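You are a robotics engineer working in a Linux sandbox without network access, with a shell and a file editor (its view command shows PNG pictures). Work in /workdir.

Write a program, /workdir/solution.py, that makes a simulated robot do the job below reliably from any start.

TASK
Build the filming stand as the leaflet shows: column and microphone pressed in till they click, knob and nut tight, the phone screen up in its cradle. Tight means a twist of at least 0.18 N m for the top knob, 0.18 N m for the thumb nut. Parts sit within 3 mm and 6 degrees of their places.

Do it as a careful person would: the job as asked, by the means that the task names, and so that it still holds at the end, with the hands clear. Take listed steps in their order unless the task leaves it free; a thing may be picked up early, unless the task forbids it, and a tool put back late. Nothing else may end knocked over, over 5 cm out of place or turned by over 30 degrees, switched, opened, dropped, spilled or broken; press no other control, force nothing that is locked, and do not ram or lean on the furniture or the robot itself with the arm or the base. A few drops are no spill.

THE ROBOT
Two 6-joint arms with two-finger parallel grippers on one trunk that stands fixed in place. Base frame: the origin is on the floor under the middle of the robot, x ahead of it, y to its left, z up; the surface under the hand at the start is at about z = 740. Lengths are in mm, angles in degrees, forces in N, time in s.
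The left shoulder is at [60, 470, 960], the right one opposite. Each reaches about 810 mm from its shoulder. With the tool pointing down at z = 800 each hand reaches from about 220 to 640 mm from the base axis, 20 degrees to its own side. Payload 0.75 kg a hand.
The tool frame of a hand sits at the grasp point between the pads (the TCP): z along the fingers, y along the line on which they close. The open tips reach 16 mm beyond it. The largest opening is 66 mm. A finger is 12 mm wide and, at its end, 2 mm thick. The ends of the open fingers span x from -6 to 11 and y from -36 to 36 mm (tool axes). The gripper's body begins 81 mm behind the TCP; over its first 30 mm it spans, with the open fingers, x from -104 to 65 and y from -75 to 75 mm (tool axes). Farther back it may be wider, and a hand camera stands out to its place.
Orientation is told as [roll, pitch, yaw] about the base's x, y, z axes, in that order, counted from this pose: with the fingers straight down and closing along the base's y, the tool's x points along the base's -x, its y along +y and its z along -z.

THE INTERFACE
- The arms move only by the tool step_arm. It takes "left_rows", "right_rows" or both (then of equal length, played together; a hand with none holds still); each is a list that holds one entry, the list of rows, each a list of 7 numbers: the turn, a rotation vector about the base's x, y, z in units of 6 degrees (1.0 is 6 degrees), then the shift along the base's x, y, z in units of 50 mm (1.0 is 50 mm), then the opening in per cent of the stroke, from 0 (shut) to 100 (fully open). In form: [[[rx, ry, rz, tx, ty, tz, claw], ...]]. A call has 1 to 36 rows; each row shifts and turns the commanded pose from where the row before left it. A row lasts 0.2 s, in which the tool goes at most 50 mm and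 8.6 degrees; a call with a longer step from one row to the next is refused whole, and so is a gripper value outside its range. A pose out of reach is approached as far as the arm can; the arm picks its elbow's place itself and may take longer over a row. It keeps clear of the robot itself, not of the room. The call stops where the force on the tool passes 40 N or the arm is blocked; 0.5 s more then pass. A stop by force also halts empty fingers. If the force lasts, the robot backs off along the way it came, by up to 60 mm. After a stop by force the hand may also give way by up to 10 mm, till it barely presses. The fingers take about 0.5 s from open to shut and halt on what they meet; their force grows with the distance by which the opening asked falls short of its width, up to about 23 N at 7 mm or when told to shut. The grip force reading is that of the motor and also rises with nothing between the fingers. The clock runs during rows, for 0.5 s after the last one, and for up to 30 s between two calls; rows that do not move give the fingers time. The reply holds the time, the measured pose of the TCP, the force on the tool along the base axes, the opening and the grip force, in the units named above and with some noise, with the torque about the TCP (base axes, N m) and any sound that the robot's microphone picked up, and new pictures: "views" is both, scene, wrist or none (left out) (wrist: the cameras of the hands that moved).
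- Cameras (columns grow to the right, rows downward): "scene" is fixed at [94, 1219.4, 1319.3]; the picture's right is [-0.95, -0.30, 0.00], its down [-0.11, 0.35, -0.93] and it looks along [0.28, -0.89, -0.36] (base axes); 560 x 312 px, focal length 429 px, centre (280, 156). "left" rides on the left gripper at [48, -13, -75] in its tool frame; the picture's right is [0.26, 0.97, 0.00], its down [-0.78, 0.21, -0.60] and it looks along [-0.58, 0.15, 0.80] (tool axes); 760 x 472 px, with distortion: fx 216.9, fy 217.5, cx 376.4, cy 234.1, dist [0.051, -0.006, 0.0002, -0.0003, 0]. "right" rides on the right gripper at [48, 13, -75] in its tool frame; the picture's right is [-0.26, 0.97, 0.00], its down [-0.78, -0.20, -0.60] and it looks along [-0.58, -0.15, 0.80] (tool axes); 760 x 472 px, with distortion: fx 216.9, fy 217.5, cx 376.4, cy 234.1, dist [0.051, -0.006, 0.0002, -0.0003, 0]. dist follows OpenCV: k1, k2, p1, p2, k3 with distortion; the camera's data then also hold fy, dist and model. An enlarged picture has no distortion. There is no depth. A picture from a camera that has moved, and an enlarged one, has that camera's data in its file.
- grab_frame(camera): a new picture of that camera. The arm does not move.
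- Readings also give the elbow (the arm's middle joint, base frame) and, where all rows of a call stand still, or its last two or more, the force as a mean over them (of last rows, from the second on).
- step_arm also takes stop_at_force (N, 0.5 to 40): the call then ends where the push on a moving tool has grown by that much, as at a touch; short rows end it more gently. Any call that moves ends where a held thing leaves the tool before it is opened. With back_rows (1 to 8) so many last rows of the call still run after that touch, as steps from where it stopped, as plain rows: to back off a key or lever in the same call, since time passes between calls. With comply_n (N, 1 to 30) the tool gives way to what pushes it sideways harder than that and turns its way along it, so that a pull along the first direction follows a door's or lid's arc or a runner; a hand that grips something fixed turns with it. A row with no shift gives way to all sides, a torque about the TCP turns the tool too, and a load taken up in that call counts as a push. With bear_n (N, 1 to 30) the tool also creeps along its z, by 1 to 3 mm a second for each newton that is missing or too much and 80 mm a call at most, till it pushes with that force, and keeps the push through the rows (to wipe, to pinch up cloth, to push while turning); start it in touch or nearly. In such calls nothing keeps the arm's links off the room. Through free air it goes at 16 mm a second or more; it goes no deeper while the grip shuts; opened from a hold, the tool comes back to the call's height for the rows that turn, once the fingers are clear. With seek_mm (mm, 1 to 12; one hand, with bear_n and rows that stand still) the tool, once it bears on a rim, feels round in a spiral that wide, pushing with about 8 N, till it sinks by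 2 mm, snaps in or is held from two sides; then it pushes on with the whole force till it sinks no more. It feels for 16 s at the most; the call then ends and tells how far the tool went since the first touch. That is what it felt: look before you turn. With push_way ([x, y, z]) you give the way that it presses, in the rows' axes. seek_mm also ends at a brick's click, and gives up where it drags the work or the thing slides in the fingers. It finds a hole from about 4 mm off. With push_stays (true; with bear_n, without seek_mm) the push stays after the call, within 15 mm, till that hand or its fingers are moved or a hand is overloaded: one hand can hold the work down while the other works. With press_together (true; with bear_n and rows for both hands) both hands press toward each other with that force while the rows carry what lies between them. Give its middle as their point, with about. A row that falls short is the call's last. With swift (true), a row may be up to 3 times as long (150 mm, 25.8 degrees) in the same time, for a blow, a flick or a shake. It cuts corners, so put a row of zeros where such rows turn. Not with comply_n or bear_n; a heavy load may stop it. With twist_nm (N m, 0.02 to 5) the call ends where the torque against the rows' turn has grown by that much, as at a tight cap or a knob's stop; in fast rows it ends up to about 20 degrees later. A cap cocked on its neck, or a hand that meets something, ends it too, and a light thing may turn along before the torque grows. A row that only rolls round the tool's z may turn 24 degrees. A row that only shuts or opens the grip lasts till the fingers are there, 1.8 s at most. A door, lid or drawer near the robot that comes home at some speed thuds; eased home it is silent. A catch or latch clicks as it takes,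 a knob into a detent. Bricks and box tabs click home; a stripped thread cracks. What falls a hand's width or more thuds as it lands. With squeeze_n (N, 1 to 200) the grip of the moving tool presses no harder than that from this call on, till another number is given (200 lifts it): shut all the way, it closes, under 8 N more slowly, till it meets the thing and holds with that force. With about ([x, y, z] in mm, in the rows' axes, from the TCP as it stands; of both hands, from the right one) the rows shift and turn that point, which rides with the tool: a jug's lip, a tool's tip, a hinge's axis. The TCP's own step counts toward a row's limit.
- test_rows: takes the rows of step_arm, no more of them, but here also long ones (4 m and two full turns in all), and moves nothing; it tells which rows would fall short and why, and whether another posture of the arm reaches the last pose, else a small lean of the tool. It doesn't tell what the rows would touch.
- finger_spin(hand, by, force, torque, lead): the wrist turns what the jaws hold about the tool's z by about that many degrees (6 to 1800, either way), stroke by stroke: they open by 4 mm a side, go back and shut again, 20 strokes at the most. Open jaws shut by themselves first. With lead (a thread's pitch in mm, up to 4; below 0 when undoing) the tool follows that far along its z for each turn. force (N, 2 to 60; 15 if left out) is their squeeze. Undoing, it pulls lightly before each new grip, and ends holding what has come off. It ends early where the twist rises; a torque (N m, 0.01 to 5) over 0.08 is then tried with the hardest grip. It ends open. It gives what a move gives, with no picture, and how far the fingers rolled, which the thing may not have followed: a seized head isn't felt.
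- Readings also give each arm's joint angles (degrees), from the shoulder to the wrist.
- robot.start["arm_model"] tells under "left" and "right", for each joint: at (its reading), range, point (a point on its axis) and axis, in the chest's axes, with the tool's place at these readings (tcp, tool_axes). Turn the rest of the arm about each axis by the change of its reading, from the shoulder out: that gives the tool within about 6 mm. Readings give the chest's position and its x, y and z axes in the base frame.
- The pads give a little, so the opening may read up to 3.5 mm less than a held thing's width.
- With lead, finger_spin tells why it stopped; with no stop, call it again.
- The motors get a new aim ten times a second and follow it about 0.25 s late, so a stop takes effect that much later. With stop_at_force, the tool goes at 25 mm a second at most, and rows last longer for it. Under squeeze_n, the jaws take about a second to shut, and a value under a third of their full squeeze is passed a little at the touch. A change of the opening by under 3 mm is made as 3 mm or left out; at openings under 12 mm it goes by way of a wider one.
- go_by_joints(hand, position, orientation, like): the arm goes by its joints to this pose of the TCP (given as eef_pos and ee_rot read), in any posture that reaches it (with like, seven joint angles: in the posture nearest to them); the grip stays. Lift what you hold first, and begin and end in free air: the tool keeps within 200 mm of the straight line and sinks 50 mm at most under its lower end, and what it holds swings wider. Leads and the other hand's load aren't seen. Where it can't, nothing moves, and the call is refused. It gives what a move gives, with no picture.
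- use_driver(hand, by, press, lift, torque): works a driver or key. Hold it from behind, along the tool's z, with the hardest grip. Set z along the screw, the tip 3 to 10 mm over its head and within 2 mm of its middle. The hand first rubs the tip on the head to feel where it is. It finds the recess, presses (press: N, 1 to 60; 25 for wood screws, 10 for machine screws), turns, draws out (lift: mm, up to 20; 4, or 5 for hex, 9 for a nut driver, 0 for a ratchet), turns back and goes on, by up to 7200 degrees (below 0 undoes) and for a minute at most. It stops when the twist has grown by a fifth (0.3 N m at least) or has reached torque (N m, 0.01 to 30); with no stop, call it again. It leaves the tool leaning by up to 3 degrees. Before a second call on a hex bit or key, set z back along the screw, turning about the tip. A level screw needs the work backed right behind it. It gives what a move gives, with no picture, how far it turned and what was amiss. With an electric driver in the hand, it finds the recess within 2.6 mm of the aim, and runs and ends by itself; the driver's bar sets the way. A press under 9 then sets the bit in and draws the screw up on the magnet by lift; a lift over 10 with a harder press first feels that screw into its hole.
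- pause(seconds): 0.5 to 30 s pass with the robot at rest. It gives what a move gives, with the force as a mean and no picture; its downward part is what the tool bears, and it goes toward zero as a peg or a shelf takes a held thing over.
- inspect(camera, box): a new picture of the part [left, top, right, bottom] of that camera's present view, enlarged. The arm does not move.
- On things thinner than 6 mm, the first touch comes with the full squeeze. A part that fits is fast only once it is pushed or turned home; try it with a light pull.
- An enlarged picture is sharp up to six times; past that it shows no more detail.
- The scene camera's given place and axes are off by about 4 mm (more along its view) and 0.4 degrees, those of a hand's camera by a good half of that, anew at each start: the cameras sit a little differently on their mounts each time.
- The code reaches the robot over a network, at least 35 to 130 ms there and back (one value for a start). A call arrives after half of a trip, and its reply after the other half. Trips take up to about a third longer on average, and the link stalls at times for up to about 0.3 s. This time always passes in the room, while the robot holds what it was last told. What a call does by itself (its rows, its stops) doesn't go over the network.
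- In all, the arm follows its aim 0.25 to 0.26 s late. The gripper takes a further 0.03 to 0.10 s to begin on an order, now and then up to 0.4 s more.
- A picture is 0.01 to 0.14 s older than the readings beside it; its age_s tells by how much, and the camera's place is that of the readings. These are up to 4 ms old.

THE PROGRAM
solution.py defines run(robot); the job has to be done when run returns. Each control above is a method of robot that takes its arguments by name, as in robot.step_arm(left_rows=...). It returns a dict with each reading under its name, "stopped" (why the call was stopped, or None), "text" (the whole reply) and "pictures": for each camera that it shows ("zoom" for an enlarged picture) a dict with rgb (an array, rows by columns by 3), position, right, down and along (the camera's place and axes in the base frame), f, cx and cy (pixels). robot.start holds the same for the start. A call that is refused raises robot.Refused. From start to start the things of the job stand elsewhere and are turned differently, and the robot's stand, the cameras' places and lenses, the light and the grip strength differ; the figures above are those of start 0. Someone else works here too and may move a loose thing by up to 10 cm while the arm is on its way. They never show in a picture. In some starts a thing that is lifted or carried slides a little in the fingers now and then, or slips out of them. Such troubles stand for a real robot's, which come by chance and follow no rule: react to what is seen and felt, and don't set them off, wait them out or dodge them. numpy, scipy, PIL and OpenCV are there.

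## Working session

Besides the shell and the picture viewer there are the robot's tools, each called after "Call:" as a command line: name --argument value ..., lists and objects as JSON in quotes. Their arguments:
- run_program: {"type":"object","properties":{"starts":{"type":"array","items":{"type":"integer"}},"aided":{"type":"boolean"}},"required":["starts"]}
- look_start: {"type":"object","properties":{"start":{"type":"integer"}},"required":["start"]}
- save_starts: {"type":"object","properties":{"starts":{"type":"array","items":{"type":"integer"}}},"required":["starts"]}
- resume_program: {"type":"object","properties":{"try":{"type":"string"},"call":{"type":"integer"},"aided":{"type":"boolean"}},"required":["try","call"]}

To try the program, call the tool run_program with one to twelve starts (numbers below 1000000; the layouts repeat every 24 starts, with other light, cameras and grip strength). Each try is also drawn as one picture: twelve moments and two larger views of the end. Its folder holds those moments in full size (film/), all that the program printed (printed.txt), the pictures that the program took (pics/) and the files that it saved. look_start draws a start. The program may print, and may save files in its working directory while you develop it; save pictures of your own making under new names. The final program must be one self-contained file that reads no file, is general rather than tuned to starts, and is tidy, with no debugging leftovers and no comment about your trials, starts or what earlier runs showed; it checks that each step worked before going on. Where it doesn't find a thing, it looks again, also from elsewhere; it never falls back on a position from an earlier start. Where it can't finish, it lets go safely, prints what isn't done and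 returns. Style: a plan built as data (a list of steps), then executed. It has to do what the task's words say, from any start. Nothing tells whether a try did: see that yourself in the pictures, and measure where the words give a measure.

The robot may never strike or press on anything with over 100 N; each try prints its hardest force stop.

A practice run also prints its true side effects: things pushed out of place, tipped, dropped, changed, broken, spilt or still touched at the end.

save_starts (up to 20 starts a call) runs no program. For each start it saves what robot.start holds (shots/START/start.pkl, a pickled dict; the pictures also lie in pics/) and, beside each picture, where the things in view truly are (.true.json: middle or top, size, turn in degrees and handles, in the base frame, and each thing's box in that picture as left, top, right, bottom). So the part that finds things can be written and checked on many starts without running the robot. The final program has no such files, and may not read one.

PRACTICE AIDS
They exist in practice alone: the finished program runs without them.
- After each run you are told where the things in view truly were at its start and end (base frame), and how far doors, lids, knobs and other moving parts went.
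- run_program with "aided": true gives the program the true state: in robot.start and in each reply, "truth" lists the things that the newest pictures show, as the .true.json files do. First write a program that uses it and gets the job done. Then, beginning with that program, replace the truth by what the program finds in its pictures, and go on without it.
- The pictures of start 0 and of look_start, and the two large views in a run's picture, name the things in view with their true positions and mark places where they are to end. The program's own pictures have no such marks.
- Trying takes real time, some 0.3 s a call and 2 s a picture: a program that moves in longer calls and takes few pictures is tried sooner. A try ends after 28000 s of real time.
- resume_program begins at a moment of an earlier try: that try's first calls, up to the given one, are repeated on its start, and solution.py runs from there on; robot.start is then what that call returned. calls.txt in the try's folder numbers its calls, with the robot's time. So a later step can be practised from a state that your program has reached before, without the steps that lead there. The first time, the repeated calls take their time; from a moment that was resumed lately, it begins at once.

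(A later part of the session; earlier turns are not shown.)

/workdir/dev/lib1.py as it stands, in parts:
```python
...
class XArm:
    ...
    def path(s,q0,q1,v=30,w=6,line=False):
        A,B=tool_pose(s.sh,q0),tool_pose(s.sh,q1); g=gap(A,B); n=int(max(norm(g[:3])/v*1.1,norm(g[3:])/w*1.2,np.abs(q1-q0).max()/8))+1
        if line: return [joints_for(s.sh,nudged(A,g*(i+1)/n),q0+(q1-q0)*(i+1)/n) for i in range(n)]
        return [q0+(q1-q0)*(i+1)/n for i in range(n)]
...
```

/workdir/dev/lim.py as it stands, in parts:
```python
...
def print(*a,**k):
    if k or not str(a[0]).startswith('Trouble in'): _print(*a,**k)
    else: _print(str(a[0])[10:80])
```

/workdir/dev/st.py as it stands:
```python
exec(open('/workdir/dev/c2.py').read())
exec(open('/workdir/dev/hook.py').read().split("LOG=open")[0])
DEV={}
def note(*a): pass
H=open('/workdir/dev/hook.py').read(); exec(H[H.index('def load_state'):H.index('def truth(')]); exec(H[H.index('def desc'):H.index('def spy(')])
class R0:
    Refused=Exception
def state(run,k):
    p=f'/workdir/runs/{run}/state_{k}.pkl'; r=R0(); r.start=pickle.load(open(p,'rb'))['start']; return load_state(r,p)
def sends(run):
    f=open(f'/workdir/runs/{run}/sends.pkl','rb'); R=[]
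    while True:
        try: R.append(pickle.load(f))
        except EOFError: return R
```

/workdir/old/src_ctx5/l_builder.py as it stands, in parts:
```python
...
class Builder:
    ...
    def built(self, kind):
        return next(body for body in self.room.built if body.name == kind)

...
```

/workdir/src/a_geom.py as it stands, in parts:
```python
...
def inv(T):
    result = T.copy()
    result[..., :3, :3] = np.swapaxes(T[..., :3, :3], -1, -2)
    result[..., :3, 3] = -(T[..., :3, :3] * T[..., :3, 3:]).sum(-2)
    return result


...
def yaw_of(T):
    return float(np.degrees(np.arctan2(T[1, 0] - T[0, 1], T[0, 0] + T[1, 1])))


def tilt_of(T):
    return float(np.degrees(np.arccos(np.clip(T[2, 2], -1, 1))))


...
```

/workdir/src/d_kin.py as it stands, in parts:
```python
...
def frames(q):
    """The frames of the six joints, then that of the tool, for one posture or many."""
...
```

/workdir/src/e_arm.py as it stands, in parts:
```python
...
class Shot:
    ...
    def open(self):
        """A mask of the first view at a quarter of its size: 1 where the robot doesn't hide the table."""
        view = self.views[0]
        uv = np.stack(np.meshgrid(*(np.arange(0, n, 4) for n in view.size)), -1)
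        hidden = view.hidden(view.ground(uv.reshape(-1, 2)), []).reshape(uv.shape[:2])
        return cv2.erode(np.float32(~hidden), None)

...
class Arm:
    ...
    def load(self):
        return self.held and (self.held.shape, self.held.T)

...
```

```bash
cd /workdir && cat > dev/x27.py <<'E'
import pickle,sys,glob,numpy as np,os
np.set_printoptions(precision=1,suppress=True,linewidth=200)
def wrap(a,p): return (a+p/2)%p-p/2
for d in sorted(glob.glob('runs/%s_start*'%sys.argv[1])):
    if not os.path.exists(d+'/truth_19.pkl'): continue
    print(d)
    for k in (1,8,10,15,16,19):
        T={}
        for L in pickle.load(open(d+'/truth_%d.pkl'%k,'rb')):
            for t in L or []: T[t['name']]=t
        out=[]
        for n,p in (('stand base',90),('square column',90),('short spacer',90),('lamp yoke',90),('long spacer',90),('camera boom',90),('thick washer',0),('phone cradle',90),('phone',90)):
            t=T.get(n)
            if t and (t['centre'][2]>800 or 'base' in n): out.append('%s %d,%d %s'%(n.split()[-1][:5],*t['centre'][:2],'%.0f'%wrap(t['yaw'],p) if p else '%.0f'%t['yaw']))
        print('  ',k,' | '.join(out))
E
python3 dev/x27.py 032; grep -h "GAUGE column\|GAUGE yoke\|GAUGE boom" runs/032_start{10,14,15,16,17,19,20,21}/log.txt | tr -s ' '
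```

```text
runs/032_start10
   1 base 450,5 0 | colum 505,5 -2
   8 base 450,5 0 | colum 505,5 -2 | space 505,5 -1 | yoke 476,6 -2 | space 505,5 -2 | boom 484,6 -2 | washe 505,6 107
   10 colum 505,4 -2 | space 505,4 -2 | yoke 476,5 -3 | space 505,4 -3 | boom 485,5 -4 | washe 506,4 101
   15 base 450,4 0 | colum 505,4 -2 | space 505,4 -2 | yoke 476,5 -3 | space 505,4 -3 | boom 485,5 -4 | washe 506,4 101
   16 colum 505,2 -2 | space 505,2 -2 | yoke 476,4 -3 | space 505,2 -3 | boom 485,4 -4 | washe 506,2 102
   19 colum 505,2 -2 | space 505,2 -2 | yoke 476,4 -3 | space 505,2 -3 | boom 485,4 -4 | washe 506,2 102 | cradl 415,8 -3 | phone 415,8 -3
runs/032_start14
   1 base 450,-145 0 | colum 505,-145 -1
   8 base 450,-145 0 | colum 505,-145 -1 | space 506,-145 -1 | yoke 477,-144 -1 | space 505,-144 -1 | boom 484,-144 -1 | washe 506,-144 -16
   10 colum 505,-143 -1 | space 505,-143 -2 | yoke 476,-142 -2 | space 505,-143 -2 | boom 485,-142 -3 | washe 506,-143 -21
   15 base 450,-143 0 | colum 505,-143 -1 | space 505,-143 -2 | yoke 476,-142 -1 | space 505,-143 -2 | boom 485,-142 -2 | washe 506,-143 -20
   16 colum 505,-143 -1 | space 505,-143 -2 | yoke 476,-142 -2 | space 505,-143 -2 | boom 485,-142 -3 | washe 506,-143 -20
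   19 colum 505,-143 -1 | space 505,-143 -2 | yoke 476,-142 -2 | space 505,-143 -2 | boom 485,-142 -3 | washe 506,-143 -20 | cradl 415,-138 -2 | phone 416,-137 -2
runs/032_start15
   1 base 500,55 0 | colum 555,55 -1
   8 base 500,55 0 | colum 555,55 -1 | space 556,55 -1 | yoke 526,56 -1 | space 556,55 -1 | boom 534,56 -1 | washe 556,55 5
   10 colum 557,55 -1 | space 557,54 -1 | yoke 528,56 -2 | space 557,55 -2 | boom 537,55 -1 | washe 556,54 1
   15 base 502,54 0 | colum 557,55 -1 | space 557,54 -1 | yoke 528,56 -2 | space 557,55 -2 | boom 537,55 -1 | washe 556,54 0
   16 colum 558,55 0 | space 558,55 -1 | yoke 529,56 -2 | space 558,55 -3 | boom 538,56 -3 | washe 558,55 2
   19 colum 558,55 0 | space 558,55 -1 | yoke 529,56 -2 | space 558,55 -3 | boom 538,56 -3 | washe 557,55 2 | cradl 468,59 -3 | phone 469,59 -3
runs/032_start16
   1 base 450,-45 0 | colum 505,-45 0
   8 base 450,-45 0 | colum 505,-45 0 | space 506,-45 0 | yoke 477,-46 0 | space 505,-45 0 | boom 484,-45 0 | washe 505,-45 -44
   10 colum 505,-43 0 | space 505,-43 -1 | yoke 476,-42 -1 | space 505,-43 -1 | boom 485,-42 -2 | washe 505,-43 -48
   15 base 450,-43 0 | colum 505,-43 0 | space 505,-42 0 | yoke 476,-43 0 | space 505,-43 0 | boom 485,-42 -1 | washe 505,-43 -47
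   16 colum 505,-38 0 | space 505,-38 -1 | yoke 476,-38 -1 | space 505,-38 -1 | boom 485,-37 -2 | washe 505,-38 -47
   19 colum 505,-38 0 | space 505,-38 -1 | yoke 476,-38 -1 | space 505,-38 -1 | boom 485,-37 -2 | washe 505,-38 -47 | cradl 415,-35 -2 | phone 414,-35 -2
runs/032_start17
   1 base 450,55 0 | colum 505,55 -2
   8 base 450,55 0 | colum 505,55 -2 | space 505,55 -1 | yoke 476,56 -2 | space 505,55 -2 | boom 484,56 -2 | washe 505,56 25
   10 colum 506,53 -2 | space 505,53 -3 | yoke 476,54 -3 | space 506,53 -4 | boom 486,54 -4 | washe 505,53 22
   15 base 451,53 0 | colum 506,53 -2 | space 506,53 -2 | yoke 477,54 -3 | space 506,53 -3 | boom 486,54 -3 | washe 505,53 22
   16 colum 505,51 -2 | space 505,51 -3 | yoke 476,53 -3 | space 505,51 -4 | boom 486,53 -4 | washe 505,51 22
   19 colum 505,51 -2 | space 505,51 -2 | yoke 476,53 -3 | space 505,51 -4 | boom 485,53 -4 | washe 505,51 22 | cradl 415,58 -3 | phone 415,57 -3
runs/032_start19
   1 base 500,5 0 | colum 555,5 -1
   8 base 500,5 0 | colum 555,5 -1 | space 555,4 -1 | yoke 527,5 -2 | space 555,5 -1 | boom 534,5 -1 | washe 555,5 22
   10 colum 554,6 -1 | space 554,6 -2 | yoke 525,8 -3 | space 554,6 -2 | boom 534,8 -3 | washe 553,7 18
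   15 base 499,7 0 | colum 554,6 -1 | space 554,6 -2 | yoke 525,8 -2 | space 554,6 -2 | boom 534,7 -3 | washe 553,7 18
   16 colum 555,4 -1 | space 555,4 -2 | yoke 526,5 -3 | space 554,4 -2 | boom 535,5 -4 | washe 554,4 19
   19 colum 555,4 -1 | space 555,4 -2 | yoke 526,5 -3 | space 555,4 -2 | boom 535,5 -4 | washe 554,4 19 | cradl 465,9 -3 | phone 465,10 -3
runs/032_start20
   1 base 450,55 0 | colum 505,55 -2
   8 base 450,55 0 | colum 505,55 -2 | space 505,55 -2 | yoke 476,56 -2 | space 505,55 -2 | boom 484,56 -2 | washe 505,55 -77
   10 colum 506,54 -2 | space 506,54 -3 | yoke 477,56 -4 | space 506,54 -3 | boom 486,55 -4 | washe 506,55 -72
   15 base 451,54 0 | colum 506,54 -2 | space 506,54 -3 | yoke 477,56 -4 | space 506,54 -4 | boom 486,55 -4 | washe 506,55 -73
   16 colum 506,54 -2 | space 506,54 -3 | yoke 478,56 -4 | space 506,54 -3 | boom 487,56 -4
   19 colum 506,54 -2 | space 506,54 -3 | yoke 477,56 -4 | space 506,54 -3 | boom 486,56 -4 | washe 507,55 -70 | cradl 417,61 -5 | phone 418,61 -4
runs/032_start21
   1 base 400,-95 0 | colum 455,-95 0
   8 base 400,-95 0 | colum 455,-95 0 | space 455,-95 -1 | yoke 426,-95 0 | space 455,-95 0 | boom 434,-95 0 | washe 455,-95 150
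   10 colum 454,-95 0 | space 454,-95 -2 | yoke 425,-94 -2 | space 454,-95 -2 | boom 434,-94 -3 | washe 454,-95 144
   15 base 399,-95 0 | colum 454,-95 0 | space 454,-95 -1 | yoke 425,-94 -1 | space 454,-95 -1 | boom 434,-94 -1 | washe 454,-94 145
   16 colum 454,-95 0 | space 454,-96 -2 | yoke 425,-94 -2 | space 454,-95 -2 | boom 434,-94 -3 | washe 454,-95 145
   19 colum 454,-95 0 | space 454,-96 -2 | yoke 425,-94 -2 | space 454,-95 -2 | boom 434,-94 -3 | washe 454,-95 145 | cradl 364,-91 -3 | phone 364,-90 -3
 82 162 GAUGE column [ 0.2 0.05 1.35 0.18 -0.04 0.84]
 225 414 GAUGE yoke [ 0.24 0.26 0.31 -0.08 0.22 -0.43]
 288 513 GAUGE boom [-0.03 -0.11 1.22 -0.02 -3.12 0.52]
 67 132 GAUGE column [-0.02 0.01 2.5 0.1 0.59 -0.03]
 225 404 GAUGE yoke [ 0.37 0.3 0.56 0.06 -0.14 0.68]
 306 542 GAUGE boom [-0.17 0.13 1.1 -0.25 -3.04 -0.05]
 93 187 GAUGE column [-0.01 0.01 1.62 -0.2 -0.2 -0.05]
 242 453 GAUGE yoke [-0.11 -0.11 0.31 -0.07 0.3 -0.64]
 314 576 GAUGE boom [-0.23 0.17 0.31 -0.1 -0.81 -0.13]
 77 146 GAUGE column [-0.12 0.1 0.56 0.51 0.37 -0.36]
 261 444 GAUGE yoke [ 0.27 -0.19 -0.41 -0.02 -0.16 0.02]
 348 583 GAUGE boom [ 0.02 0.07 1.38 -0.73 -3.01 -0.24]
 92 167 GAUGE column [ 0.01 -0.01 1.85 0.2 0.06 -0. ]
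 272 474 GAUGE yoke [-0.08 0.26 1. 0.13 -0.24 -0.76]
 386 681 GAUGE boom [-0.08 0.08 0.94 0.37 -2.13 -0.49]
 86 170 GAUGE column [-0.65 -0. 2.37 0.56 0.02 -0.4 ]
 268 498 GAUGE yoke [ 0.42 -0.19 -0.39 0.17 0.83 -0.35]
 353 632 GAUGE boom [-0.09 -0.32 1.37 -0.3 -3.19 -0.01]
 76 147 GAUGE column [-0.02 -0.01 2.04 0.19 0.49 0.27]
 300 566 GAUGE yoke [ 0.2 0.35 0.34 0.11 -0.16 0.02]
 364 666 GAUGE boom [-0.1 -0. 0.77 -0.07 -2.87 0.67]
 84 156 GAUGE column [-0.06 -0.16 1.02 -0.38 -0.03 1.11]
 228 379 GAUGE yoke [-0.11 0.24 -0.65 -0.6 -0.64 0.01]
 365 626 GAUGE boom [-0.08 -0.01 1.25 -0.45 -3.09 -0. ]
```

```bash
cd /workdir && cat > dev/x28.py <<'E'
import sys,os; sys.path.insert(0,'dev')
from st import *
for s in sys.argv[2:]:
    run=f'{sys.argv[1]}_start{s}'; b=state(run,2); b1=state(run,1); base=b.room.built[0]
    c0,c1=[pickle.load(open(f'runs/{run}/state_{k}.pkl','rb'))['calls'] for k in (1,2)]
    T={t['name']:t for t in pickle.load(open(f'runs/{run}/truth_1.pkl','rb'))[0]}
    out=[]
    R=sends(run)
    for r in R:
        if c0-9<r['call']<=c1 and (r['who'][0] in('bear_down','grip','relax') or r['who'][2:3]==['glide']):
            arm=[a for a in b.room.arms if a.side==r['side']][0]; H=inv(base.T)@arm.frames(r['q'])[-1]
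            out.append('%s%s%.1f'%(r['side'][0],r['who'][0][0],wrap(np.degrees(np.arctan2(H[1,1],H[0,1])),90)))
    print(s,'true',wrap(T['square column']['yaw'],90),'base %.1f'%yaw_of(base.T),'lean %.0f'%(180-tilt_of(H)),' '.join(out))
E
python3 dev/x28.py 032 10 11 12 14 15 16 17 18 19 20 21; grep -h " press \|heard" runs/032_start{10,16,17}/log.txt | tr -s ' ' | head -40
```

```text
10 true -2.0 base -0.1 lean 44 rf1.5 rf1.6 rf1.6 rr1.6 rg1.5 rf1.4 rr1.5 lf-3.8 lf-3.8 lf-3.7 lg-3.3 lb-3.1 lb-3.1 lb-3.1 lb-3.1 lb-2.9 lb-2.8 lb-2.8 lr-2.8 lg-2.6 lf-2.7 lr-2.9
11 true 0.0 base 0.0 lean 44 rf1.7 rf1.9 rr1.9 rg1.9 rf1.8 rr1.8 rf0.6 rf0.7 rf0.7 rg0.5 rb0.1 rb-0.0 rb0.1 rb0.0 rr-0.0 rg0.1 rf0.1 rr0.1
12 true 0.0 base -0.3 lean 45 rf0.2 rf0.2 rr0.3 rg0.4 rf0.5 rr0.6 rf0.3 rf0.2 rf0.2 rg0.4 rb0.3 rb0.3 rb0.3 rb0.4 rb0.1 rr0.1 rg-0.2 rf-0.4 rr-0.3
14 true -1.0 base -0.1 lean 44 rf0.3 rf0.1 rr0.1 rg0.1 rf0.2 rr0.2 rf0.3 rf0.4 rf0.4 rg0.1 rb0.0 rb-0.1 rb-0.3 rb-0.5 rr-0.5 rg-0.5 rf-0.2 rr-0.2
15 true -1.0 base 0.1 lean 45 lf-2.2 lf-2.1 lf-2.0 lr-2.0 lg-2.0 lf-2.0 lr-1.9 lf-1.2 lf-1.1 lf-0.9 lg-1.1 lb-1.3 lb-1.3 lb-1.3 lb-1.3 lb-1.4 lb-1.2 lb-1.3 lr-1.2 lg-1.4 lf-1.6 lr-1.5
16 true 0.0 base -0.2 lean 45 rf0.2 rf-0.0 rf0.1 rr-0.1 rg0.0 rf0.1 rr0.0 rf-0.3 rf-0.4 rf-0.3 rg0.2 rb0.2 rb-0.1 rb0.1 rb0.0 rb0.1 rb0.0 rr-0.2 rg-0.2 rf-0.2 rr-0.2
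17 true -2.0 base -0.0 lean 44 rf-0.4 rf-0.5 rr-0.5 rg-0.5 rf-0.4 rr-0.5 lf-3.5 lf-3.6 lf-3.7 lg-3.3 lb-3.3 lb-3.3 lb-3.3 lb-3.4 lb-3.4 lb-3.3 lb-3.3 lr-3.3 lg-3.2 lf-3.2 lr-3.1
18 true 1.0 base 0.0 lean 44 rf0.4 rf0.1 rr0.1 rg0.1 rf0.0 rr0.1 rf2.4 rf2.5 rf2.7 rg2.4 rb2.0 rb2.1 rb1.9 rb1.8 rb1.6 rb1.8 rr1.9 rg1.9 rf2.1 rr2.0
19 true -1.0 base -0.0 lean 54 rf-2.4 rr-2.5 rg-2.3 rf-2.2 rr-2.2 lf-2.0 lf-2.0 lf-2.4 lg-1.8 lb-1.8 lb-1.9 lb-2.2 lb-2.2 lb-1.9 lr-1.8 lg-1.8 lf-1.7 lr-1.8
20 true -2.0 base -0.2 lean 44 rf0.1 rf0.2 rf0.3 rr0.3 rg0.3 rf0.2 rr0.3 lf-4.8 lf-5.1 lf-5.0 lg-4.3 lb-4.1 lb-3.8 lb-3.7 lb-3.7 lb-3.8 lb-3.7 lb-3.7 lb-3.6 lb-3.6 lb-3.7 lr-3.7 lg-3.6 lf-3.4 lr-3.5
21 true 0.0 base -0.1 lean 45 rf0.6 rf0.6 rf0.6 rr0.5 rg0.5 rf0.4 rr0.4 rf0.1 rf0.1 rf0.2 rg0.0 rb-0.2 rb-0.3 rb-0.4 rb-0.4 rr-0.4 rg-0.4 rf-0.4 rr-0.4
 92 186 press 4 0.00 [-1.6 3.1 8.6] 19.50
 93 187 press 7 0.33 [-1. 0.4 10.5] 19.50
 94 189 press 10 0.40 [-0.4 0.3 13.1] 19.50
 95 190 press 13 0.52 [ 2.3 -3.4 15.5] 19.50
 96 192 press 16 0.63 [ 0.5 -0.5 18. ] 19.50
 97 194 press 19 0.72 [ 0.5 -0.3 20.7] 19.50
 98 195 > heard: snap
 98 195 press 22 0.82 [ 5.4 -6.3 20.7] 19.50
 142 266 press 4 0.00 [1.2 0.7 7.9] 0.00
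 143 267 press 7 1.11 [ 0.8 -0.1 10.7] 0.00
 144 269 > heard: snap
 144 269 press 10 1.22 [-0.1 0.3 15.2] 0.00
 87 162 press 4 0.00 [ 3.1 -0.1 8.7] 19.40
 88 164 press 7 0.30 [-0.1 0. 11.5] 19.40
 89 166 press 10 0.45 [ 3.2 2.8 12.4] 19.40
 90 167 press 13 0.48 [-0.4 0.1 15.6] 19.40
 91 169 press 16 0.54 [ 0.8 0.6 19.8] 19.40
 92 170 > heard: snap
 92 170 press 19 0.76 [ 3.4 2.3 19.6] 19.40
 137 235 press 4 0.00 [-0.8 -1.6 6.4] 0.00
 138 236 > heard: snap
 138 236 press 7 4.03 [0.9 1.1 9.2] 0.00
 101 188 press 4 0.00 [-2. 0.9 11.1] 19.50
 102 190 press 7 0.19 [-2.2 1.2 13.5] 19.50
 103 192 press 10 0.28 [-1.1 0.2 15.1] 19.50
 104 193 press 13 0.39 [-0.7 -1.5 16. ] 19.50
 105 195 press 16 0.39 [ 0.1 -1.9 18.1] 19.50
 106 196 press 19 0.39 [ 1.1 -2. 23.2] 19.50
 107 198 > heard: snap
 107 198 press 22 0.50 [ 0.9 -0.9 23.3] 19.50
 169 299 press 4 0.00 [-2.6 -1.6 9.5] 0.00
 170 301 press 7 0.83 [ 2.1 1.1 10.6] 0.00
 171 302 press 10 0.85 [ 2.4 1.9 14.2] 0.00
 172 304 > heard: snap
 172 304 press 13 0.95 [ 1.8 1.5 16. ] 0.00
```

```bash
cd /workdir && ls && wc -l src/*.py && cat /tmp/s1.txt | head -80; ps aux | grep -c mock
```

```text
__pycache__
build.sh
dev
dv.sh
lg.sh
old
pics
runs
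shots
solution.py
src
start0
   301 src/a_geom.py
   176 src/b_parts.py
   205 src/c_vision.py
    65 src/d_kin.py
   318 src/e_arm.py
    78 src/f_mat.py
   192 src/g_room.py
   191 src/h_search.py
   287 src/i_grasp.py
   164 src/j_scout.py
   136 src/k_fitting.py
   443 src/l_builder.py
    63 src/m_plan.py
  2619 total
== 031_start2@-453,-55
    microphone [  -0. -160.   16.] r26u az-11 c0 | r37u az-80 c0 [ 0.  0. 56.] via [  54. -444.   -1.] 4s
    short spacer [108.  83.  -0.] l60u az-8 c62 | l60u az0 c4 [ 0.  0. 30.]  1s
    yoke [ 86. 278.  -0.] l45u az77 c62 | l45u az-90 c13 [0. 0. 9.]  0s
    TURN l45u az-85 c23 75 r45^ az10 c4 [-22. -20.  22.] 6.9
    lamp [ 118. -350.    0.] r50^ az-30 c0 | r50^ az80 c30 [ 0.  0. 38.] via [-120.  120.    0.] 1s
    weight [ -18. -154.    0.] r35u az110 c14 | r35u az-0 c8 [ 0. -0.  9.] via [-45. -55.  12.] 21s
    weight [-45. -55.  12.] l45u az-0 c9 | l45u az-20 c15 [ 0. -0.  9.]  12s
    weight [ -24. -227.    0.] r30u az130 c14 | r30u az-0 c8 [0. 0. 9.] via [-45. -55.  12.] 12s
    nut [ -51. -349.    0.] r31^ az114 c12 | r30^ az20 c1 [-0.  0. 10.] via [-73. -55.  12.] 8s
    TURN l55u az-75 c71 75 r45^ az10 c4 [-22. -20.  22.] 10.2
    sim 1735 s, 962 calls, cpu 96 s
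== 031_start6@-353,45
    ASIDE long spacer 9.4 inf [120.   0.   0.]
    boom [-15. 220.   0.] l15u az85 c3 | l15u az-75 c3 [0. 0. 9.] via [  5. 261.  -0.] 3s
    TURN r15u az5 c17 75 l45^ az-10 c2 [-22.  20.  22.] 6.9
    TURN r40u az-15 c50 75 l45^ az-10 c2 [-22.  20.  22.] 10.2
    sim 1509 s, 903 calls, cpu 43 s
== 032_start14@-453,145
    yoke [ 43. 270.   0.] l25^ az-90 c7 | l25^ az-0 c25 [  0. -20.   9.] via [-30. 131.   0.] 2s
    boom [-22. 324.  -0.] l5u az93 c9 | l5u az30 c0 [0. 0. 9.] via [-73. 210.  -0.] 3s
    TURN r30u az-15 c20 75 l45^ az-30 c2 [-58.  55.  22.] 6.9
    TURN r40u az-15 c48 75 l45^ az-30 c2 [-58.  55.  22.] 10.2
    cradle [-124.  362.    0.] l5^ az130 c4 | l5^ az-90 c4 [0. 0. 8.] via [-120.  160.    0.] 5s
    sim 1545 s, 922 calls, cpu 34 s
== 032_start11@-403,-55
    washer [ -48. -232.    0.] r41u az176 c72 | r40u az50 c10 [-0. -0.  8.]  1s
    TURN r50u az15 c26 75 l45^ az-10 c0 [-22.  20.  22.] 6.9
    lamp [ 105. -384.    1.] r39u az90 c0 | r40u az70 c10 [ 0.  0. 38.] via [-120.  120.    0.] 2s
    TURN l45u az-75 c56 75 r45^ az10 c0 [-22. -20.  22.] 10.2
    sim 1562 s, 888 calls, cpu 42 s
== 032_start15@-353,45
    boom [-12. 270.   0.] l5^ az83 c0 | l5^ az-120 c0 [0. 0. 9.] via [-10. 263.  -0.] 3s
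    TURN r30u az15 c21 75 l45^ az-10 c2 [-22.  20.  22.] 6.9
    TURN r45u az-15 c53 75 l45^ az-10 c2 [-22.  20.  22.] 10.2
    sim 1532 s, 886 calls, cpu 41 s
== 032_start12@-453,-55
Trouble in 'fit microphone': no hand can bring the microphone to its place
    STOCK
Trouble in 'fit microphone': no hand can bring the microphone to its place
    STOCK
Trouble in 'fit microphone': no hand can bring the microphone to its place
    STOCK
Trouble in 'fit microphone': no hand can bring the microphone to its place
    STOCK
Trouble in 'fit microphone': no hand can bring the microphone to its place
    STOCK
Trouble in 'fit microphone': no hand can bring the microphone to its place
    GAVE UP 'fit microphone' failed again and again
    sim 73 s, 42 calls, cpu 26 s
== 032_start22@-453,-5
    column [155. -39.  16.] r37u az30 c52 | r37u az-32 c63 [-4. -2. 60.] via [ 222. -483.   10.] 6s
    boom [-12. 270.   0.] l5^ az79 c1 | l5^ az-105 c0 [0. 0. 9.] via [ 25. 261.  -0.] 3s
    TURN r50u az5 c26 75 l45^ az-10 c0 [-22.  20.  22.] 6.9
    lamp [ 101. -231.    0.] r41u az-13 c0 | r40u az50 c0 [ 0.  0. 38.] via [-120.  120.    0.] 1s
    TURN l55u az-70 c70 50 r30^ az10 c11 [-22. -20.  22.] 10.2
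    sim 1736 s, 998 calls, cpu 40 s
== 031_start5@-453,-55
    column [  98. -311.   18.] r36u az66 c24 | r38u az100 c3 [ 0.  0. 60.] via [ -54. -107.   27.] 2s
    TURN l45u az-85 c23 75 r45^ az10 c5 [-22. -20.  22.] 6.9
    lamp [  19. -320.    0.] r25u az86 c0 | r25u az80 c1 [-0.  0. 38.] via [ -30. -120.    0.] 2s
    weight [  10. -155.    0.] r26^ az60 c5 | r25^ az-0 c5 [0. 0. 9.] via [-73. -55.  12.] 21s
    weight [-73. -55.  12.] l45u az-0 c9 | l45u az-20 c13 [ 0. -0.  9.]  19s
    weight [  10. -230.    0.] r25^ az2 c5 | r25^ az-0 c5 [ 0. -0.  9.] via [-73. -55.  12.] 13s
    nut [-141. -389.    0.] r33u az83 c1 | r35u az-0 c1 [-0.  0. 10.] via [-73. -55.  12.] 5s
    TURN l55u az-75 c73 75 r45^ az10 c5 [-22. -20.  22.] 10.2
    sim 1722 s, 961 calls, cpu 91 s
== 031_start8@-353,-55
    microphone [-136. -309.    5.] r20^ az-144 c0 | r29^ az-80 c9 [ 0.  0. 56.] via [-168. -448.   -1.] 5s
    TURN r45u az15 c23 75 l30^ az10 c5 [-22. -20.  22.] 6.9
    lamp [  69. -229.    0.] r40u az89 c0 | r40u az80 c1 [ 0.  0. 38.] via [-120.  120.    0.] 2s
    TURN l30u az-75 c47 75 r30^ az10 c11 [-22. -20.  22.] 10.2
    sim 1517 s, 905 calls, cpu 51 s
== 031_start0@-503,95
    short spacer [-92. 117.   0.] r50u az17 c49 | r50ud az-0 c20 [ 0.  0. 43.]  0s
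    yoke [ 81. 323.  -0.] l25^ az-89 c48 | l25^ az-90 c5 [  0. -58.   9.] via [  1. 560.  -6.] 5s
    yoke [  1. 560.  -6.] l45u az90 c9 | l45u az-75 c14 [0. 0. 9.] via [-45.  63.  12.] 2s
    boom [-12. 270.   0.] l15u az-88 c3 | l15u az-135 c28 [20.  0.  9.] via [-76. 174.  -0.] 2s
    TURN r45u az-5 c23 75 l45^ az-30 c10 [-58.  20.  22.] 6.9
    TURN r55u az-0 c59 50 l45^ az-30 c10 [-58.  20.  22.] 10.2
3
```

```bash
cd /workdir && cat src/l_builder.py
```

```text
# ---------------------------------------------------------------------------
# Handling parts
# ---------------------------------------------------------------------------
class Hands:
    def __init__(self, room, scout):
        self.room, self.scout, self.latest = room, scout, None

    @property
    def holder(self):
        return next((arm for arm in self.room.arms if arm.held), None)

    def approach(self, hold, goal):
        """Takes the tool of a hold to a pose, with the other arm out of its way."""
        arm, q, self.latest = hold.arm, hold.arm.joints(goal), hold
        postures = np.vstack([hold.postures, np.linspace(arm.q, np.nan_to_num(q), 6)])
        room = clearance(arm.movers(postures, Arm.STROKE, arm.load), arm.other.bodies, 40)
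        if room.min() > 25 or arm.other.hold:
            with suppress(Blocked):
                return self.room.travel(arm, q, hold.opening)
        if not arm.other.hold:
            self.scout.park(arm.other)
        self.room.travel(arm, q, hold.opening)

    def sight(self, arm, part, hold):
        """Measures afresh where a part lies that the open hand is near."""
        if part in self.room.built:
            merits = self.scout.study([arm], part, apply(part.world @ hold.grasp, PINCH), 45, (5, 3, 1.5, 0.8))
            found = merits[part] > FAIR_FIT
        else:
            found = self.scout.look_at(arm, part)
        if not found:
            raise Trouble(f"the {part.name} is not where it was")

    def reach_for(self, part, hold):
        """Brings the open fingers round a part."""
        arm = hold.arm
        self.approach(hold, shifted(part.world @ hold.grasp, BACK_OFF * hold.way))
        self.sight(arm, part, hold)
        goal, arm.hold = part.world @ hold.grasp, hold
        for distance, pace in ((22, 10), (8, 6), (0, 4)):
            arm.glide(shifted(goal, distance * hold.way), pace)
        if norm(apply(arm.hand.T, PINCH) - apply(goal, PINCH)) > 1.4 and norm(arm.settle(goal, 1.2, 3, hold.way)) > 4:
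            raise Trouble(f"the fingers don't get round the {part.name}")

    def shut(self, arm):
        arm.grip(0)
        if not arm.hold.narrowest - 4 < arm.width < arm.hold.width + 4:
            raise Trouble(f"the {arm.hold.part.name} is not between the fingers")

    def withdraw(self, arm):
        """Lets go and draws the hand back."""
        hold, part = arm.hold, arm.held
        arm.relax()
        if part:
            part.attach(None)
            arm.held = None
            arm.lag.reload()
        arm.grip(hold.opening)
        arm.glide(shifted(arm.hand.T, BACK_OFF * hold.way), 8)
        arm.relax()
        arm.hold = None

    def pick(self, part, hold):
        arm = hold.arm
        self.reach_for(part, hold)
        seen = apply(inv(arm.hand.T) @ part.world, hold.grasp[:3, 3])
        self.shut(arm)
        part.parent, part.T, arm.held = arm.hand, shifted(inv(hold.grasp), seen * (1, 0, 1)), part
        arm.lag.reload()
        arm.glide(shifted(arm.hand.T, hold.height * Z), 8)
        arm.hold = None

    def sits_right(self, hold):
        """Whether the held part lies in the fingers as the hold has it."""
        arm, part = hold.arm, hold.arm.held
        if arm.width < hold.narrowest - 5 or not self.scout.look_at_load(arm):
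            raise Trouble(f"the {part.name} has slipped")
        slip = part.T @ hold.grasp
        return norm(apply(slip, PINCH) - PINCH) < 4.5 and norm(turn_of(slip)) < 8

    def carry(self, part, first, last):
        """Brings a part over its next place; returns False if it shifts in the fingers on the way."""
        picked = not first.arm.held
        if picked:
            self.pick(part, first)
        part.T = part.T @ first.grasp @ inv(last.grasp)
        if picked and not self.sits_right(last):
            return False
        self.approach(last, shifted(last.part.T @ inv(part.T), last.height * Z))
        return self.sits_right(last)

    def set_down(self, hold):
        arm, part = hold.arm, hold.arm.held
        goal, arm.hold = hold.part.T @ inv(part.T), hold
        arm.glide(shifted(goal, 8 * Z), 8)
        arm.glide(shifted(goal, -3 * Z), 3, free=False)
        self.withdraw(arm)
        part.T = hold.part.T
        if not self.scout.look_at(arm, part):
            raise Trouble(f"the {part.name} didn't stay where it was set down")

    def put_away(self, arm):
        """Sets down what an arm holds, wherever there is room."""
        part = arm.held
        holds = best_detour(part, [Held(arm)], [], self.room, self.room, True)[1]
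        if holds is None:
            raise Trouble(f"there is no room to set the {part.name} down")
        first, last = holds
        part.T = part.T @ first.grasp @ inv(last.grasp)
        self.approach(last, shifted(last.part.T @ inv(part.T), LIFT * Z))
        self.set_down(last)

    def touch(self, part, hold):
        """Lays the hand on a built part, ready to press; returns the tool's pose."""
        self.reach_for(part, hold)
        self.shut(hold.arm)
        if hold.width == 0:
            hold.arm.glide(shifted(hold.arm.hand.T, -6 * Z), 2, free=False)
        return hold.arm.hand.T

    def back_out(self, arm):
        """Frees an arm from whatever it was at, keeping what it still holds."""
        if arm.held and arm.width < 3:
            self.room.things.remove(arm.held)
            arm.held = None
        if arm.held and arm.hold:
            arm.glide(shifted(arm.hand.T, self.room.lift_for(arm.held, 0) * Z), 4, free=False)
        elif arm.hold:
            self.withdraw(arm)
        arm.hold = None
        arm.sync()


class Screwing:
    """A part on its thread, with the open fingers round it."""
    SHORT_STROKES = (22, 30, 14)

    def __init__(self, hands, seat, part, hold, twist):
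        self.hands, self.seat, self.part, self.hold, self.twist = hands, seat, part, hold, twist
        self.height, self.unwatched, self.aside = gap(seat, part.T)[2], 0.0, None
        self.origin = self.place_by_readings()

    def place_by_readings(self):
        return tool_pose(self.hold.arm.joints(self.part.world @ self.hold.grasp))[:2, 3]

    def stroke(self, angle):
        part, hold = self.part, self.hold
        return hold.arm.stroke(part.world, part.world @ hold.grasp, min(angle, self.twist), hold.opening)

    def sight(self):
        part, hold = self.part, self.hold
        self.hands.sight(hold.arm, part, hold)
        note("drift", self.place_by_readings() - self.origin)
        if not norm(self.place_by_readings() - self.origin) < 9:
            raise Trouble(f"the stand gives way as the {part.name} is turned")
        hold.arm.glide(part.world @ hold.grasp, 4)
        self.height, self.unwatched, self.aside = gap(self.seat, part.T)[2], 0.0, None

    def turn(self, angle):
        """One stroke with the hardest grip; returns its torque. After two turns, or a stroke that pulls the hand
        aside unlike the one before, the part is looked at afresh."""
        self.hands.shut(self.hold.arm)
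        before, (torque, self.aside) = self.aside, self.stroke(angle)
        self.height, self.unwatched = self.height - PITCH * angle / 360, self.unwatched + angle
        self.part.T = self.hands.scout.seats[self.part] = shifted(self.seat, max(self.height, 0) * Z)
        if self.unwatched > 720 or (before is not None and norm(self.aside - before) > 3.5):
            self.sight()
        return torque

    def run_down(self):
        """Turns the part in long strokes till it is all but down."""
        torques = []
        while self.height > 0.8 and (len(torques) < 3 or torques[-1] < np.median(torques) + 0.12):
            if len(torques) * self.twist / 360 * PITCH > 20:
                raise Trouble(f"the {self.part.name} doesn't go down its thread")
            torques.append(self.turn(self.twist))
            note("screw", self.height, torques[-1] - np.median(torques))

    def pull_tight(self, least):
        """Turns on in short strokes till three have met well over the least twist. The longer the part holds against
        the fingers, the less over it need be. What the joints' friction shows in strokes with open fingers is left out."""
        self.sight()
        friction, twists = np.median([self.stroke(angle)[0] for angle in self.SHORT_STROKES]), np.zeros(0)
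        while len(twists) < 90 and (twists > 0.1).sum() < 30:
            twists = np.append(twists, self.turn(self.SHORT_STROKES[len(twists) % 3]) - friction)
            note("screw", self.height, twists[-1], "short")
            if (twists > least + max(0.08 - 0.004 * (twists > 0.1).sum(), 0)).sum() >= 3:
                return
        raise Trouble(f"the {self.part.name} doesn't get tight")


# ---------------------------------------------------------------------------
# Carrying out the steps
# ---------------------------------------------------------------------------
class Builder:
    TWISTS = (75, 50, 32, 20)

    def __init__(self, robot):
        arms = []
        for side in ("right", "left"):
            Arm(robot, side, arms)
        self.room = Room(arms)
        self.scout = Scout(robot, self.room)
        self.hands = Hands(self.room, self.scout)
        self.placed, self.watchers, self.foreseen, self.clicks = {}, arms, False, 0

    def carry_out(self, step):
        """Does a step; after any trouble it looks round afresh and tries again, another way."""
        self.room.shunned = []
        for attempt in range(6):
            try:
                if attempt:
                    self.recover()
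                return getattr(self, step.action)(step)
            except Trouble as trouble:
                print(f"Trouble in '{step.action} {step.part}': {trouble}")
        raise Trouble(f"'{step.action} {step.part}' failed again and again")

    def stand_back(self):
        for action in (self.hands.back_out, self.scout.park):
            for arm in sorted(self.room.arms, key=lambda arm: -arm.hand.place[2]):
                with suppress(Trouble):
                    action(arm)

    def recover(self):
        hands = self.hands
        self.room.shunned += [hands.latest] * bool(hands.latest)
        hands.latest, self.foreseen, self.watchers = None, False, []
        self.stand_back()
        self.scout.take_stock()
        if hands.holder and not self.scout.look_at_load(hands.holder):
            hands.put_away(hands.holder)

    def retire(self):
        """Leaves the hands empty and clear of the work."""
        self.stand_back()
        if self.hands.holder:
            with suppress(Trouble):
                self.hands.put_away(self.hands.holder)
            self.stand_back()

    # Fitting

    def seats(self, room, step, part, arms, grasps=None, headroom=20):
        return [Holds(room, arm, part, room.seat(step)[1], step.clear + headroom, drop, step.twist, grasps)
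                for arm in arms for drop in {0, step.drop}]

    def picks(self, room, part, manner="square"):
        return [Holds(room, arm, part, part.world, room.lift_for(part), grasps=grasps_of(part.name, manner))
                for arm in room.arms]

    def foresee(self, steps):
        """Sets aside the parts that the stand will hem in before their turn comes."""
        room, then = self.room, copy(self.room)
        then.things, then.built = list(room.things), list(room.built)
        for step in steps:
            if step.action != "fit" or step in self.placed:
                continue
            for part in then.loose(step.part)[:1]:
                if norm(part.place - room.built[0].place) < 240:
                    before, after = (min(best_carry(p)[0] for p in self.picks(r, part)) for r in (room, then))
                    if after > max(before + 40, 70):
                        holds = best_detour(part, self.picks(room, part), self.seats(then, step, part, room.arms),
                                            room, then)[1]
                        note("ASIDE", part.name, before, after, holds and holds[1].part.place)
                        if holds:
                            if self.hands.carry(part, *holds):
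                                self.hands.set_down(holds[1])
                            else:
                                self.hands.put_away(holds[0].arm)
                then.things.remove(part)
            then.built.append(Body(step.part, SHAPES[step.part], then.seat(step)[1]))
            then.things.append(then.built[-1])
        self.foreseen = True

    def legs(self, step, part, at_a_pinch):
        """Ways for a part's next leg: each a cost, two holds and whether it ends in the seat.

        At a pinch it comes lower over its seat, goes a longer way round or, if square, is fetched by its corners."""
        room, holder, headroom = self.room, self.hands.holder, 10 if at_a_pinch else 20
        picks = [Held(holder)] if holder else self.picks(room, part)
        seats = self.seats(room, step, part, room.arms, None, headroom)
        direct = self.seats(room, step, part, [holder], picks[0].grasps, headroom) if holder else seats
        options = [(*best_carry(a, b), True) for a in picks for b in direct if a.arm is b.arm]
        if holder and not picks[0].is_firm:
            options = [(cost + 300, *rest) for cost, *rest in options]
        least = min(option[0] for option in options)
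        if least > 130:
            if at_a_pinch and not holder and KINDS[part.name][1] == 90:
                picks += self.picks(room, part, "askew")
            cost, holds = best_detour(part, picks, seats, room, room, least == np.inf)
            if at_a_pinch and least == cost == np.inf:
                cost, holds = long_detour(part, picks, seats, room)
            options.append((cost + 40, holds, False))
        return options

    def choose(self, step):
        """The part for a step, the two holds of its next leg and whether that leg ends in its seat."""
        holder = self.hands.holder
        parts = [holder.held] if holder else self.room.loose(step.part)
        if not parts:
            raise Trouble(f"the {step.part} is nowhere to be seen")
        for at_a_pinch in (False, True):
            options = [(*leg, part) for part in parts for leg in self.legs(step, part, at_a_pinch)]
            _, holds, final, part = min(options, key=lambda option: option[0])
            if holds:
                return part, holds, final
        raise Trouble(f"no hand can bring the {step.part} to its place")

    def bring(self, step):
        """Takes the step's part one leg of its way: into its seat, or to where a better grip can be had."""
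        hands, room = self.hands, self.room
        part, (first, last), final = self.choose(step)
        if not hands.carry(part, first, last):
            return
        if not final:
            return hands.set_down(last)
        fitting = Fitting(self.scout, step, room.seat(step)[0], last)
        last.arm.hold, self.clicks = last, sum(arm.clicks for arm in room.arms)
        height = fitting.run()
        hands.withdraw(last.arm)
        self.lodge(step, part, height, fitting.watchers)

    def lodge(self, step, part, height, watchers):
        """Notes that a part has been left so high over its seat, and which arms' cameras look at it."""
        part.parent, part.T = self.room.seat(step)[0], shifted(pose(step.seat), height * Z)
        self.placed[step], self.scout.seats[part], self.watchers = part, part.T, watchers
        self.room.built.append(part)

    def is_seated(self, step):
        """Checks the part that was let go in a step. If it doesn't sit right, it counts as loose again."""
        part = self.placed[step]
        miss = self.scout.gauge(step, part, self.watchers)
        note("GAUGE", step.part, miss)
        there = miss is not None and miss[2] > -3.5
        if there and norm(miss[:2]) < 2.2 and miss[2] < step.proud + 2 and np.abs(miss[3:5]).max() < 4:
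            self.scout.seats[part] = shifted(pose(step.seat), miss[2] * Z * (step.proud > 0))
            return True
        self.room.built.remove(self.placed.pop(step))
        part.attach(None)
        if not there:
            self.room.things.remove(part)
            raise Trouble(f"the {step.part} is not in its seat")
        return False

    def has_fallen_in(self, step):
        """Whether a part that is missing has dropped from the fingers into its seat."""
        due = sum(later.action == "fit" and later.part == step.part for later in PLAN[PLAN.index(step):])
        if step not in self.placed and len(self.room.loose(step.part)) < due:
            self.room.things.append(Body(step.part, SHAPES[step.part]))
            self.lodge(step, self.room.things[-1], step.proud, [])
            with suppress(Trouble):
                return self.is_seated(step)
        return False

    def fit(self, step):
        hands = self.hands
        if hands.holder and hands.holder.held.name != step.part:
            hands.put_away(hands.holder)
        if not hands.holder and self.has_fallen_in(step):
            return
        if not self.foreseen and not hands.holder:
            self.foresee(PLAN[PLAN.index(step):])
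        for _ in range(7):
            if step not in self.placed:
                self.bring(step)
            if step in self.placed and self.is_seated(step):
                return
        raise Trouble(f"the {step.part} doesn't get to its seat")

    # Pressing and tightening

    def fitted(self, step):
        """The step before this one and the part that was fitted in it, which is checked afresh after a trouble."""
        fitting = PLAN[PLAN.index(step) - 1]
        if not self.watchers:
            self.fit(fitting)
        return fitting, self.placed[fitting]

    def press(self, step):
        """Presses a part down, harder and harder, till it clicks."""
        room, (fitting, part) = self.room, self.fitted(step)

        def clicked():
            return sum(arm.clicks for arm in room.arms) > self.clicks

        if not clicked():
            options = [Holds(room, arm, part, part.world, 0, grasps=grasps_of(part.name, "pressing")) for arm in room.arms]
            holds = min(map(best_carry, options), key=lambda option: option[0])[1]
            if holds is None:
                raise Trouble(f"no hand can press the {part.name}")
            arm, start = holds[0].arm, self.hands.touch(part, holds[0])
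            for force in range(4, 32, 3):
                sunk = arm.bear_down(start, force)
                note("press", force, sunk, arm.force, arm.width)
                if clicked() or sunk > 10 or norm(arm.force) > 32:
                    break
            self.hands.withdraw(arm)
        if not clicked():
            raise Trouble(f"the {part.name} didn't click")
        part.T = self.scout.seats[part] = pose(fitting.seat)

    def choose_turn(self, part, seat, height):
        """A hold for turning a part, the angle of its strokes, and a hold by which the other hand steadies the base."""
        room, base, found = self.room, self.room.built[0], {}
        options = [(arm, twist) for arm in room.arms for twist in self.TWISTS]

        def surcharge(i):
            arm, twist = options[i]
            cost, turns = best_carry(Holds(room, arm, part, seat, height, twist=twist, margin=5))
            if turns is None:
                return np.inf
            swept = [Body("arm", shape, T) for shape, poses in arm.movers(turns[0].postures[::2], turns[0].opening)
                     for T in poses]
            more, braces = best_carry(Holds(room, arm.other, base, base.world, 25, keep_off=swept,
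                                            grasps=grasps_of("base", "pressing")))
            found[i] = turns[0], twist, braces and braces[0]
            return cost + more

        i = cheapest([3000 / twist for _, twist in options], surcharge, 40)
        if i is None:
            raise Trouble(f"no hand can turn the {part.name}")
        return found[i]

    def tighten(self, step):
        """Screws a part down while the other hand holds the base down."""
        room, hands, (fitting, part) = self.room, self.hands, self.fitted(step)
        hold, twist, brace = self.choose_turn(part, room.seat(fitting)[1], max(part.T[2, 3] - fitting.seat[2], 0))
        note("TURN", desc(hold), twist, desc(brace), apply(brace.grasp, PINCH), part.T[2, 3] - fitting.seat[2])
        start = hands.touch(room.built[0], brace)
        for force in (7, 14, 21):
            brace.arm.bear_down(start, force)
        hands.reach_for(part, hold)
        screwing = Screwing(hands, pose(fitting.seat), part, hold, twist)
        screwing.run_down()
        screwing.pull_tight(step.torque)
        hands.withdraw(hold.arm)
        hands.withdraw(brace.arm)
        miss = self.scout.gauge(fitting, part, [hold.arm])
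        note("GAUGE", miss)
        if miss is None or miss[2] > 2:
            raise Trouble(f"the {part.name} is not down on its seat")
        self.stand_back()
```

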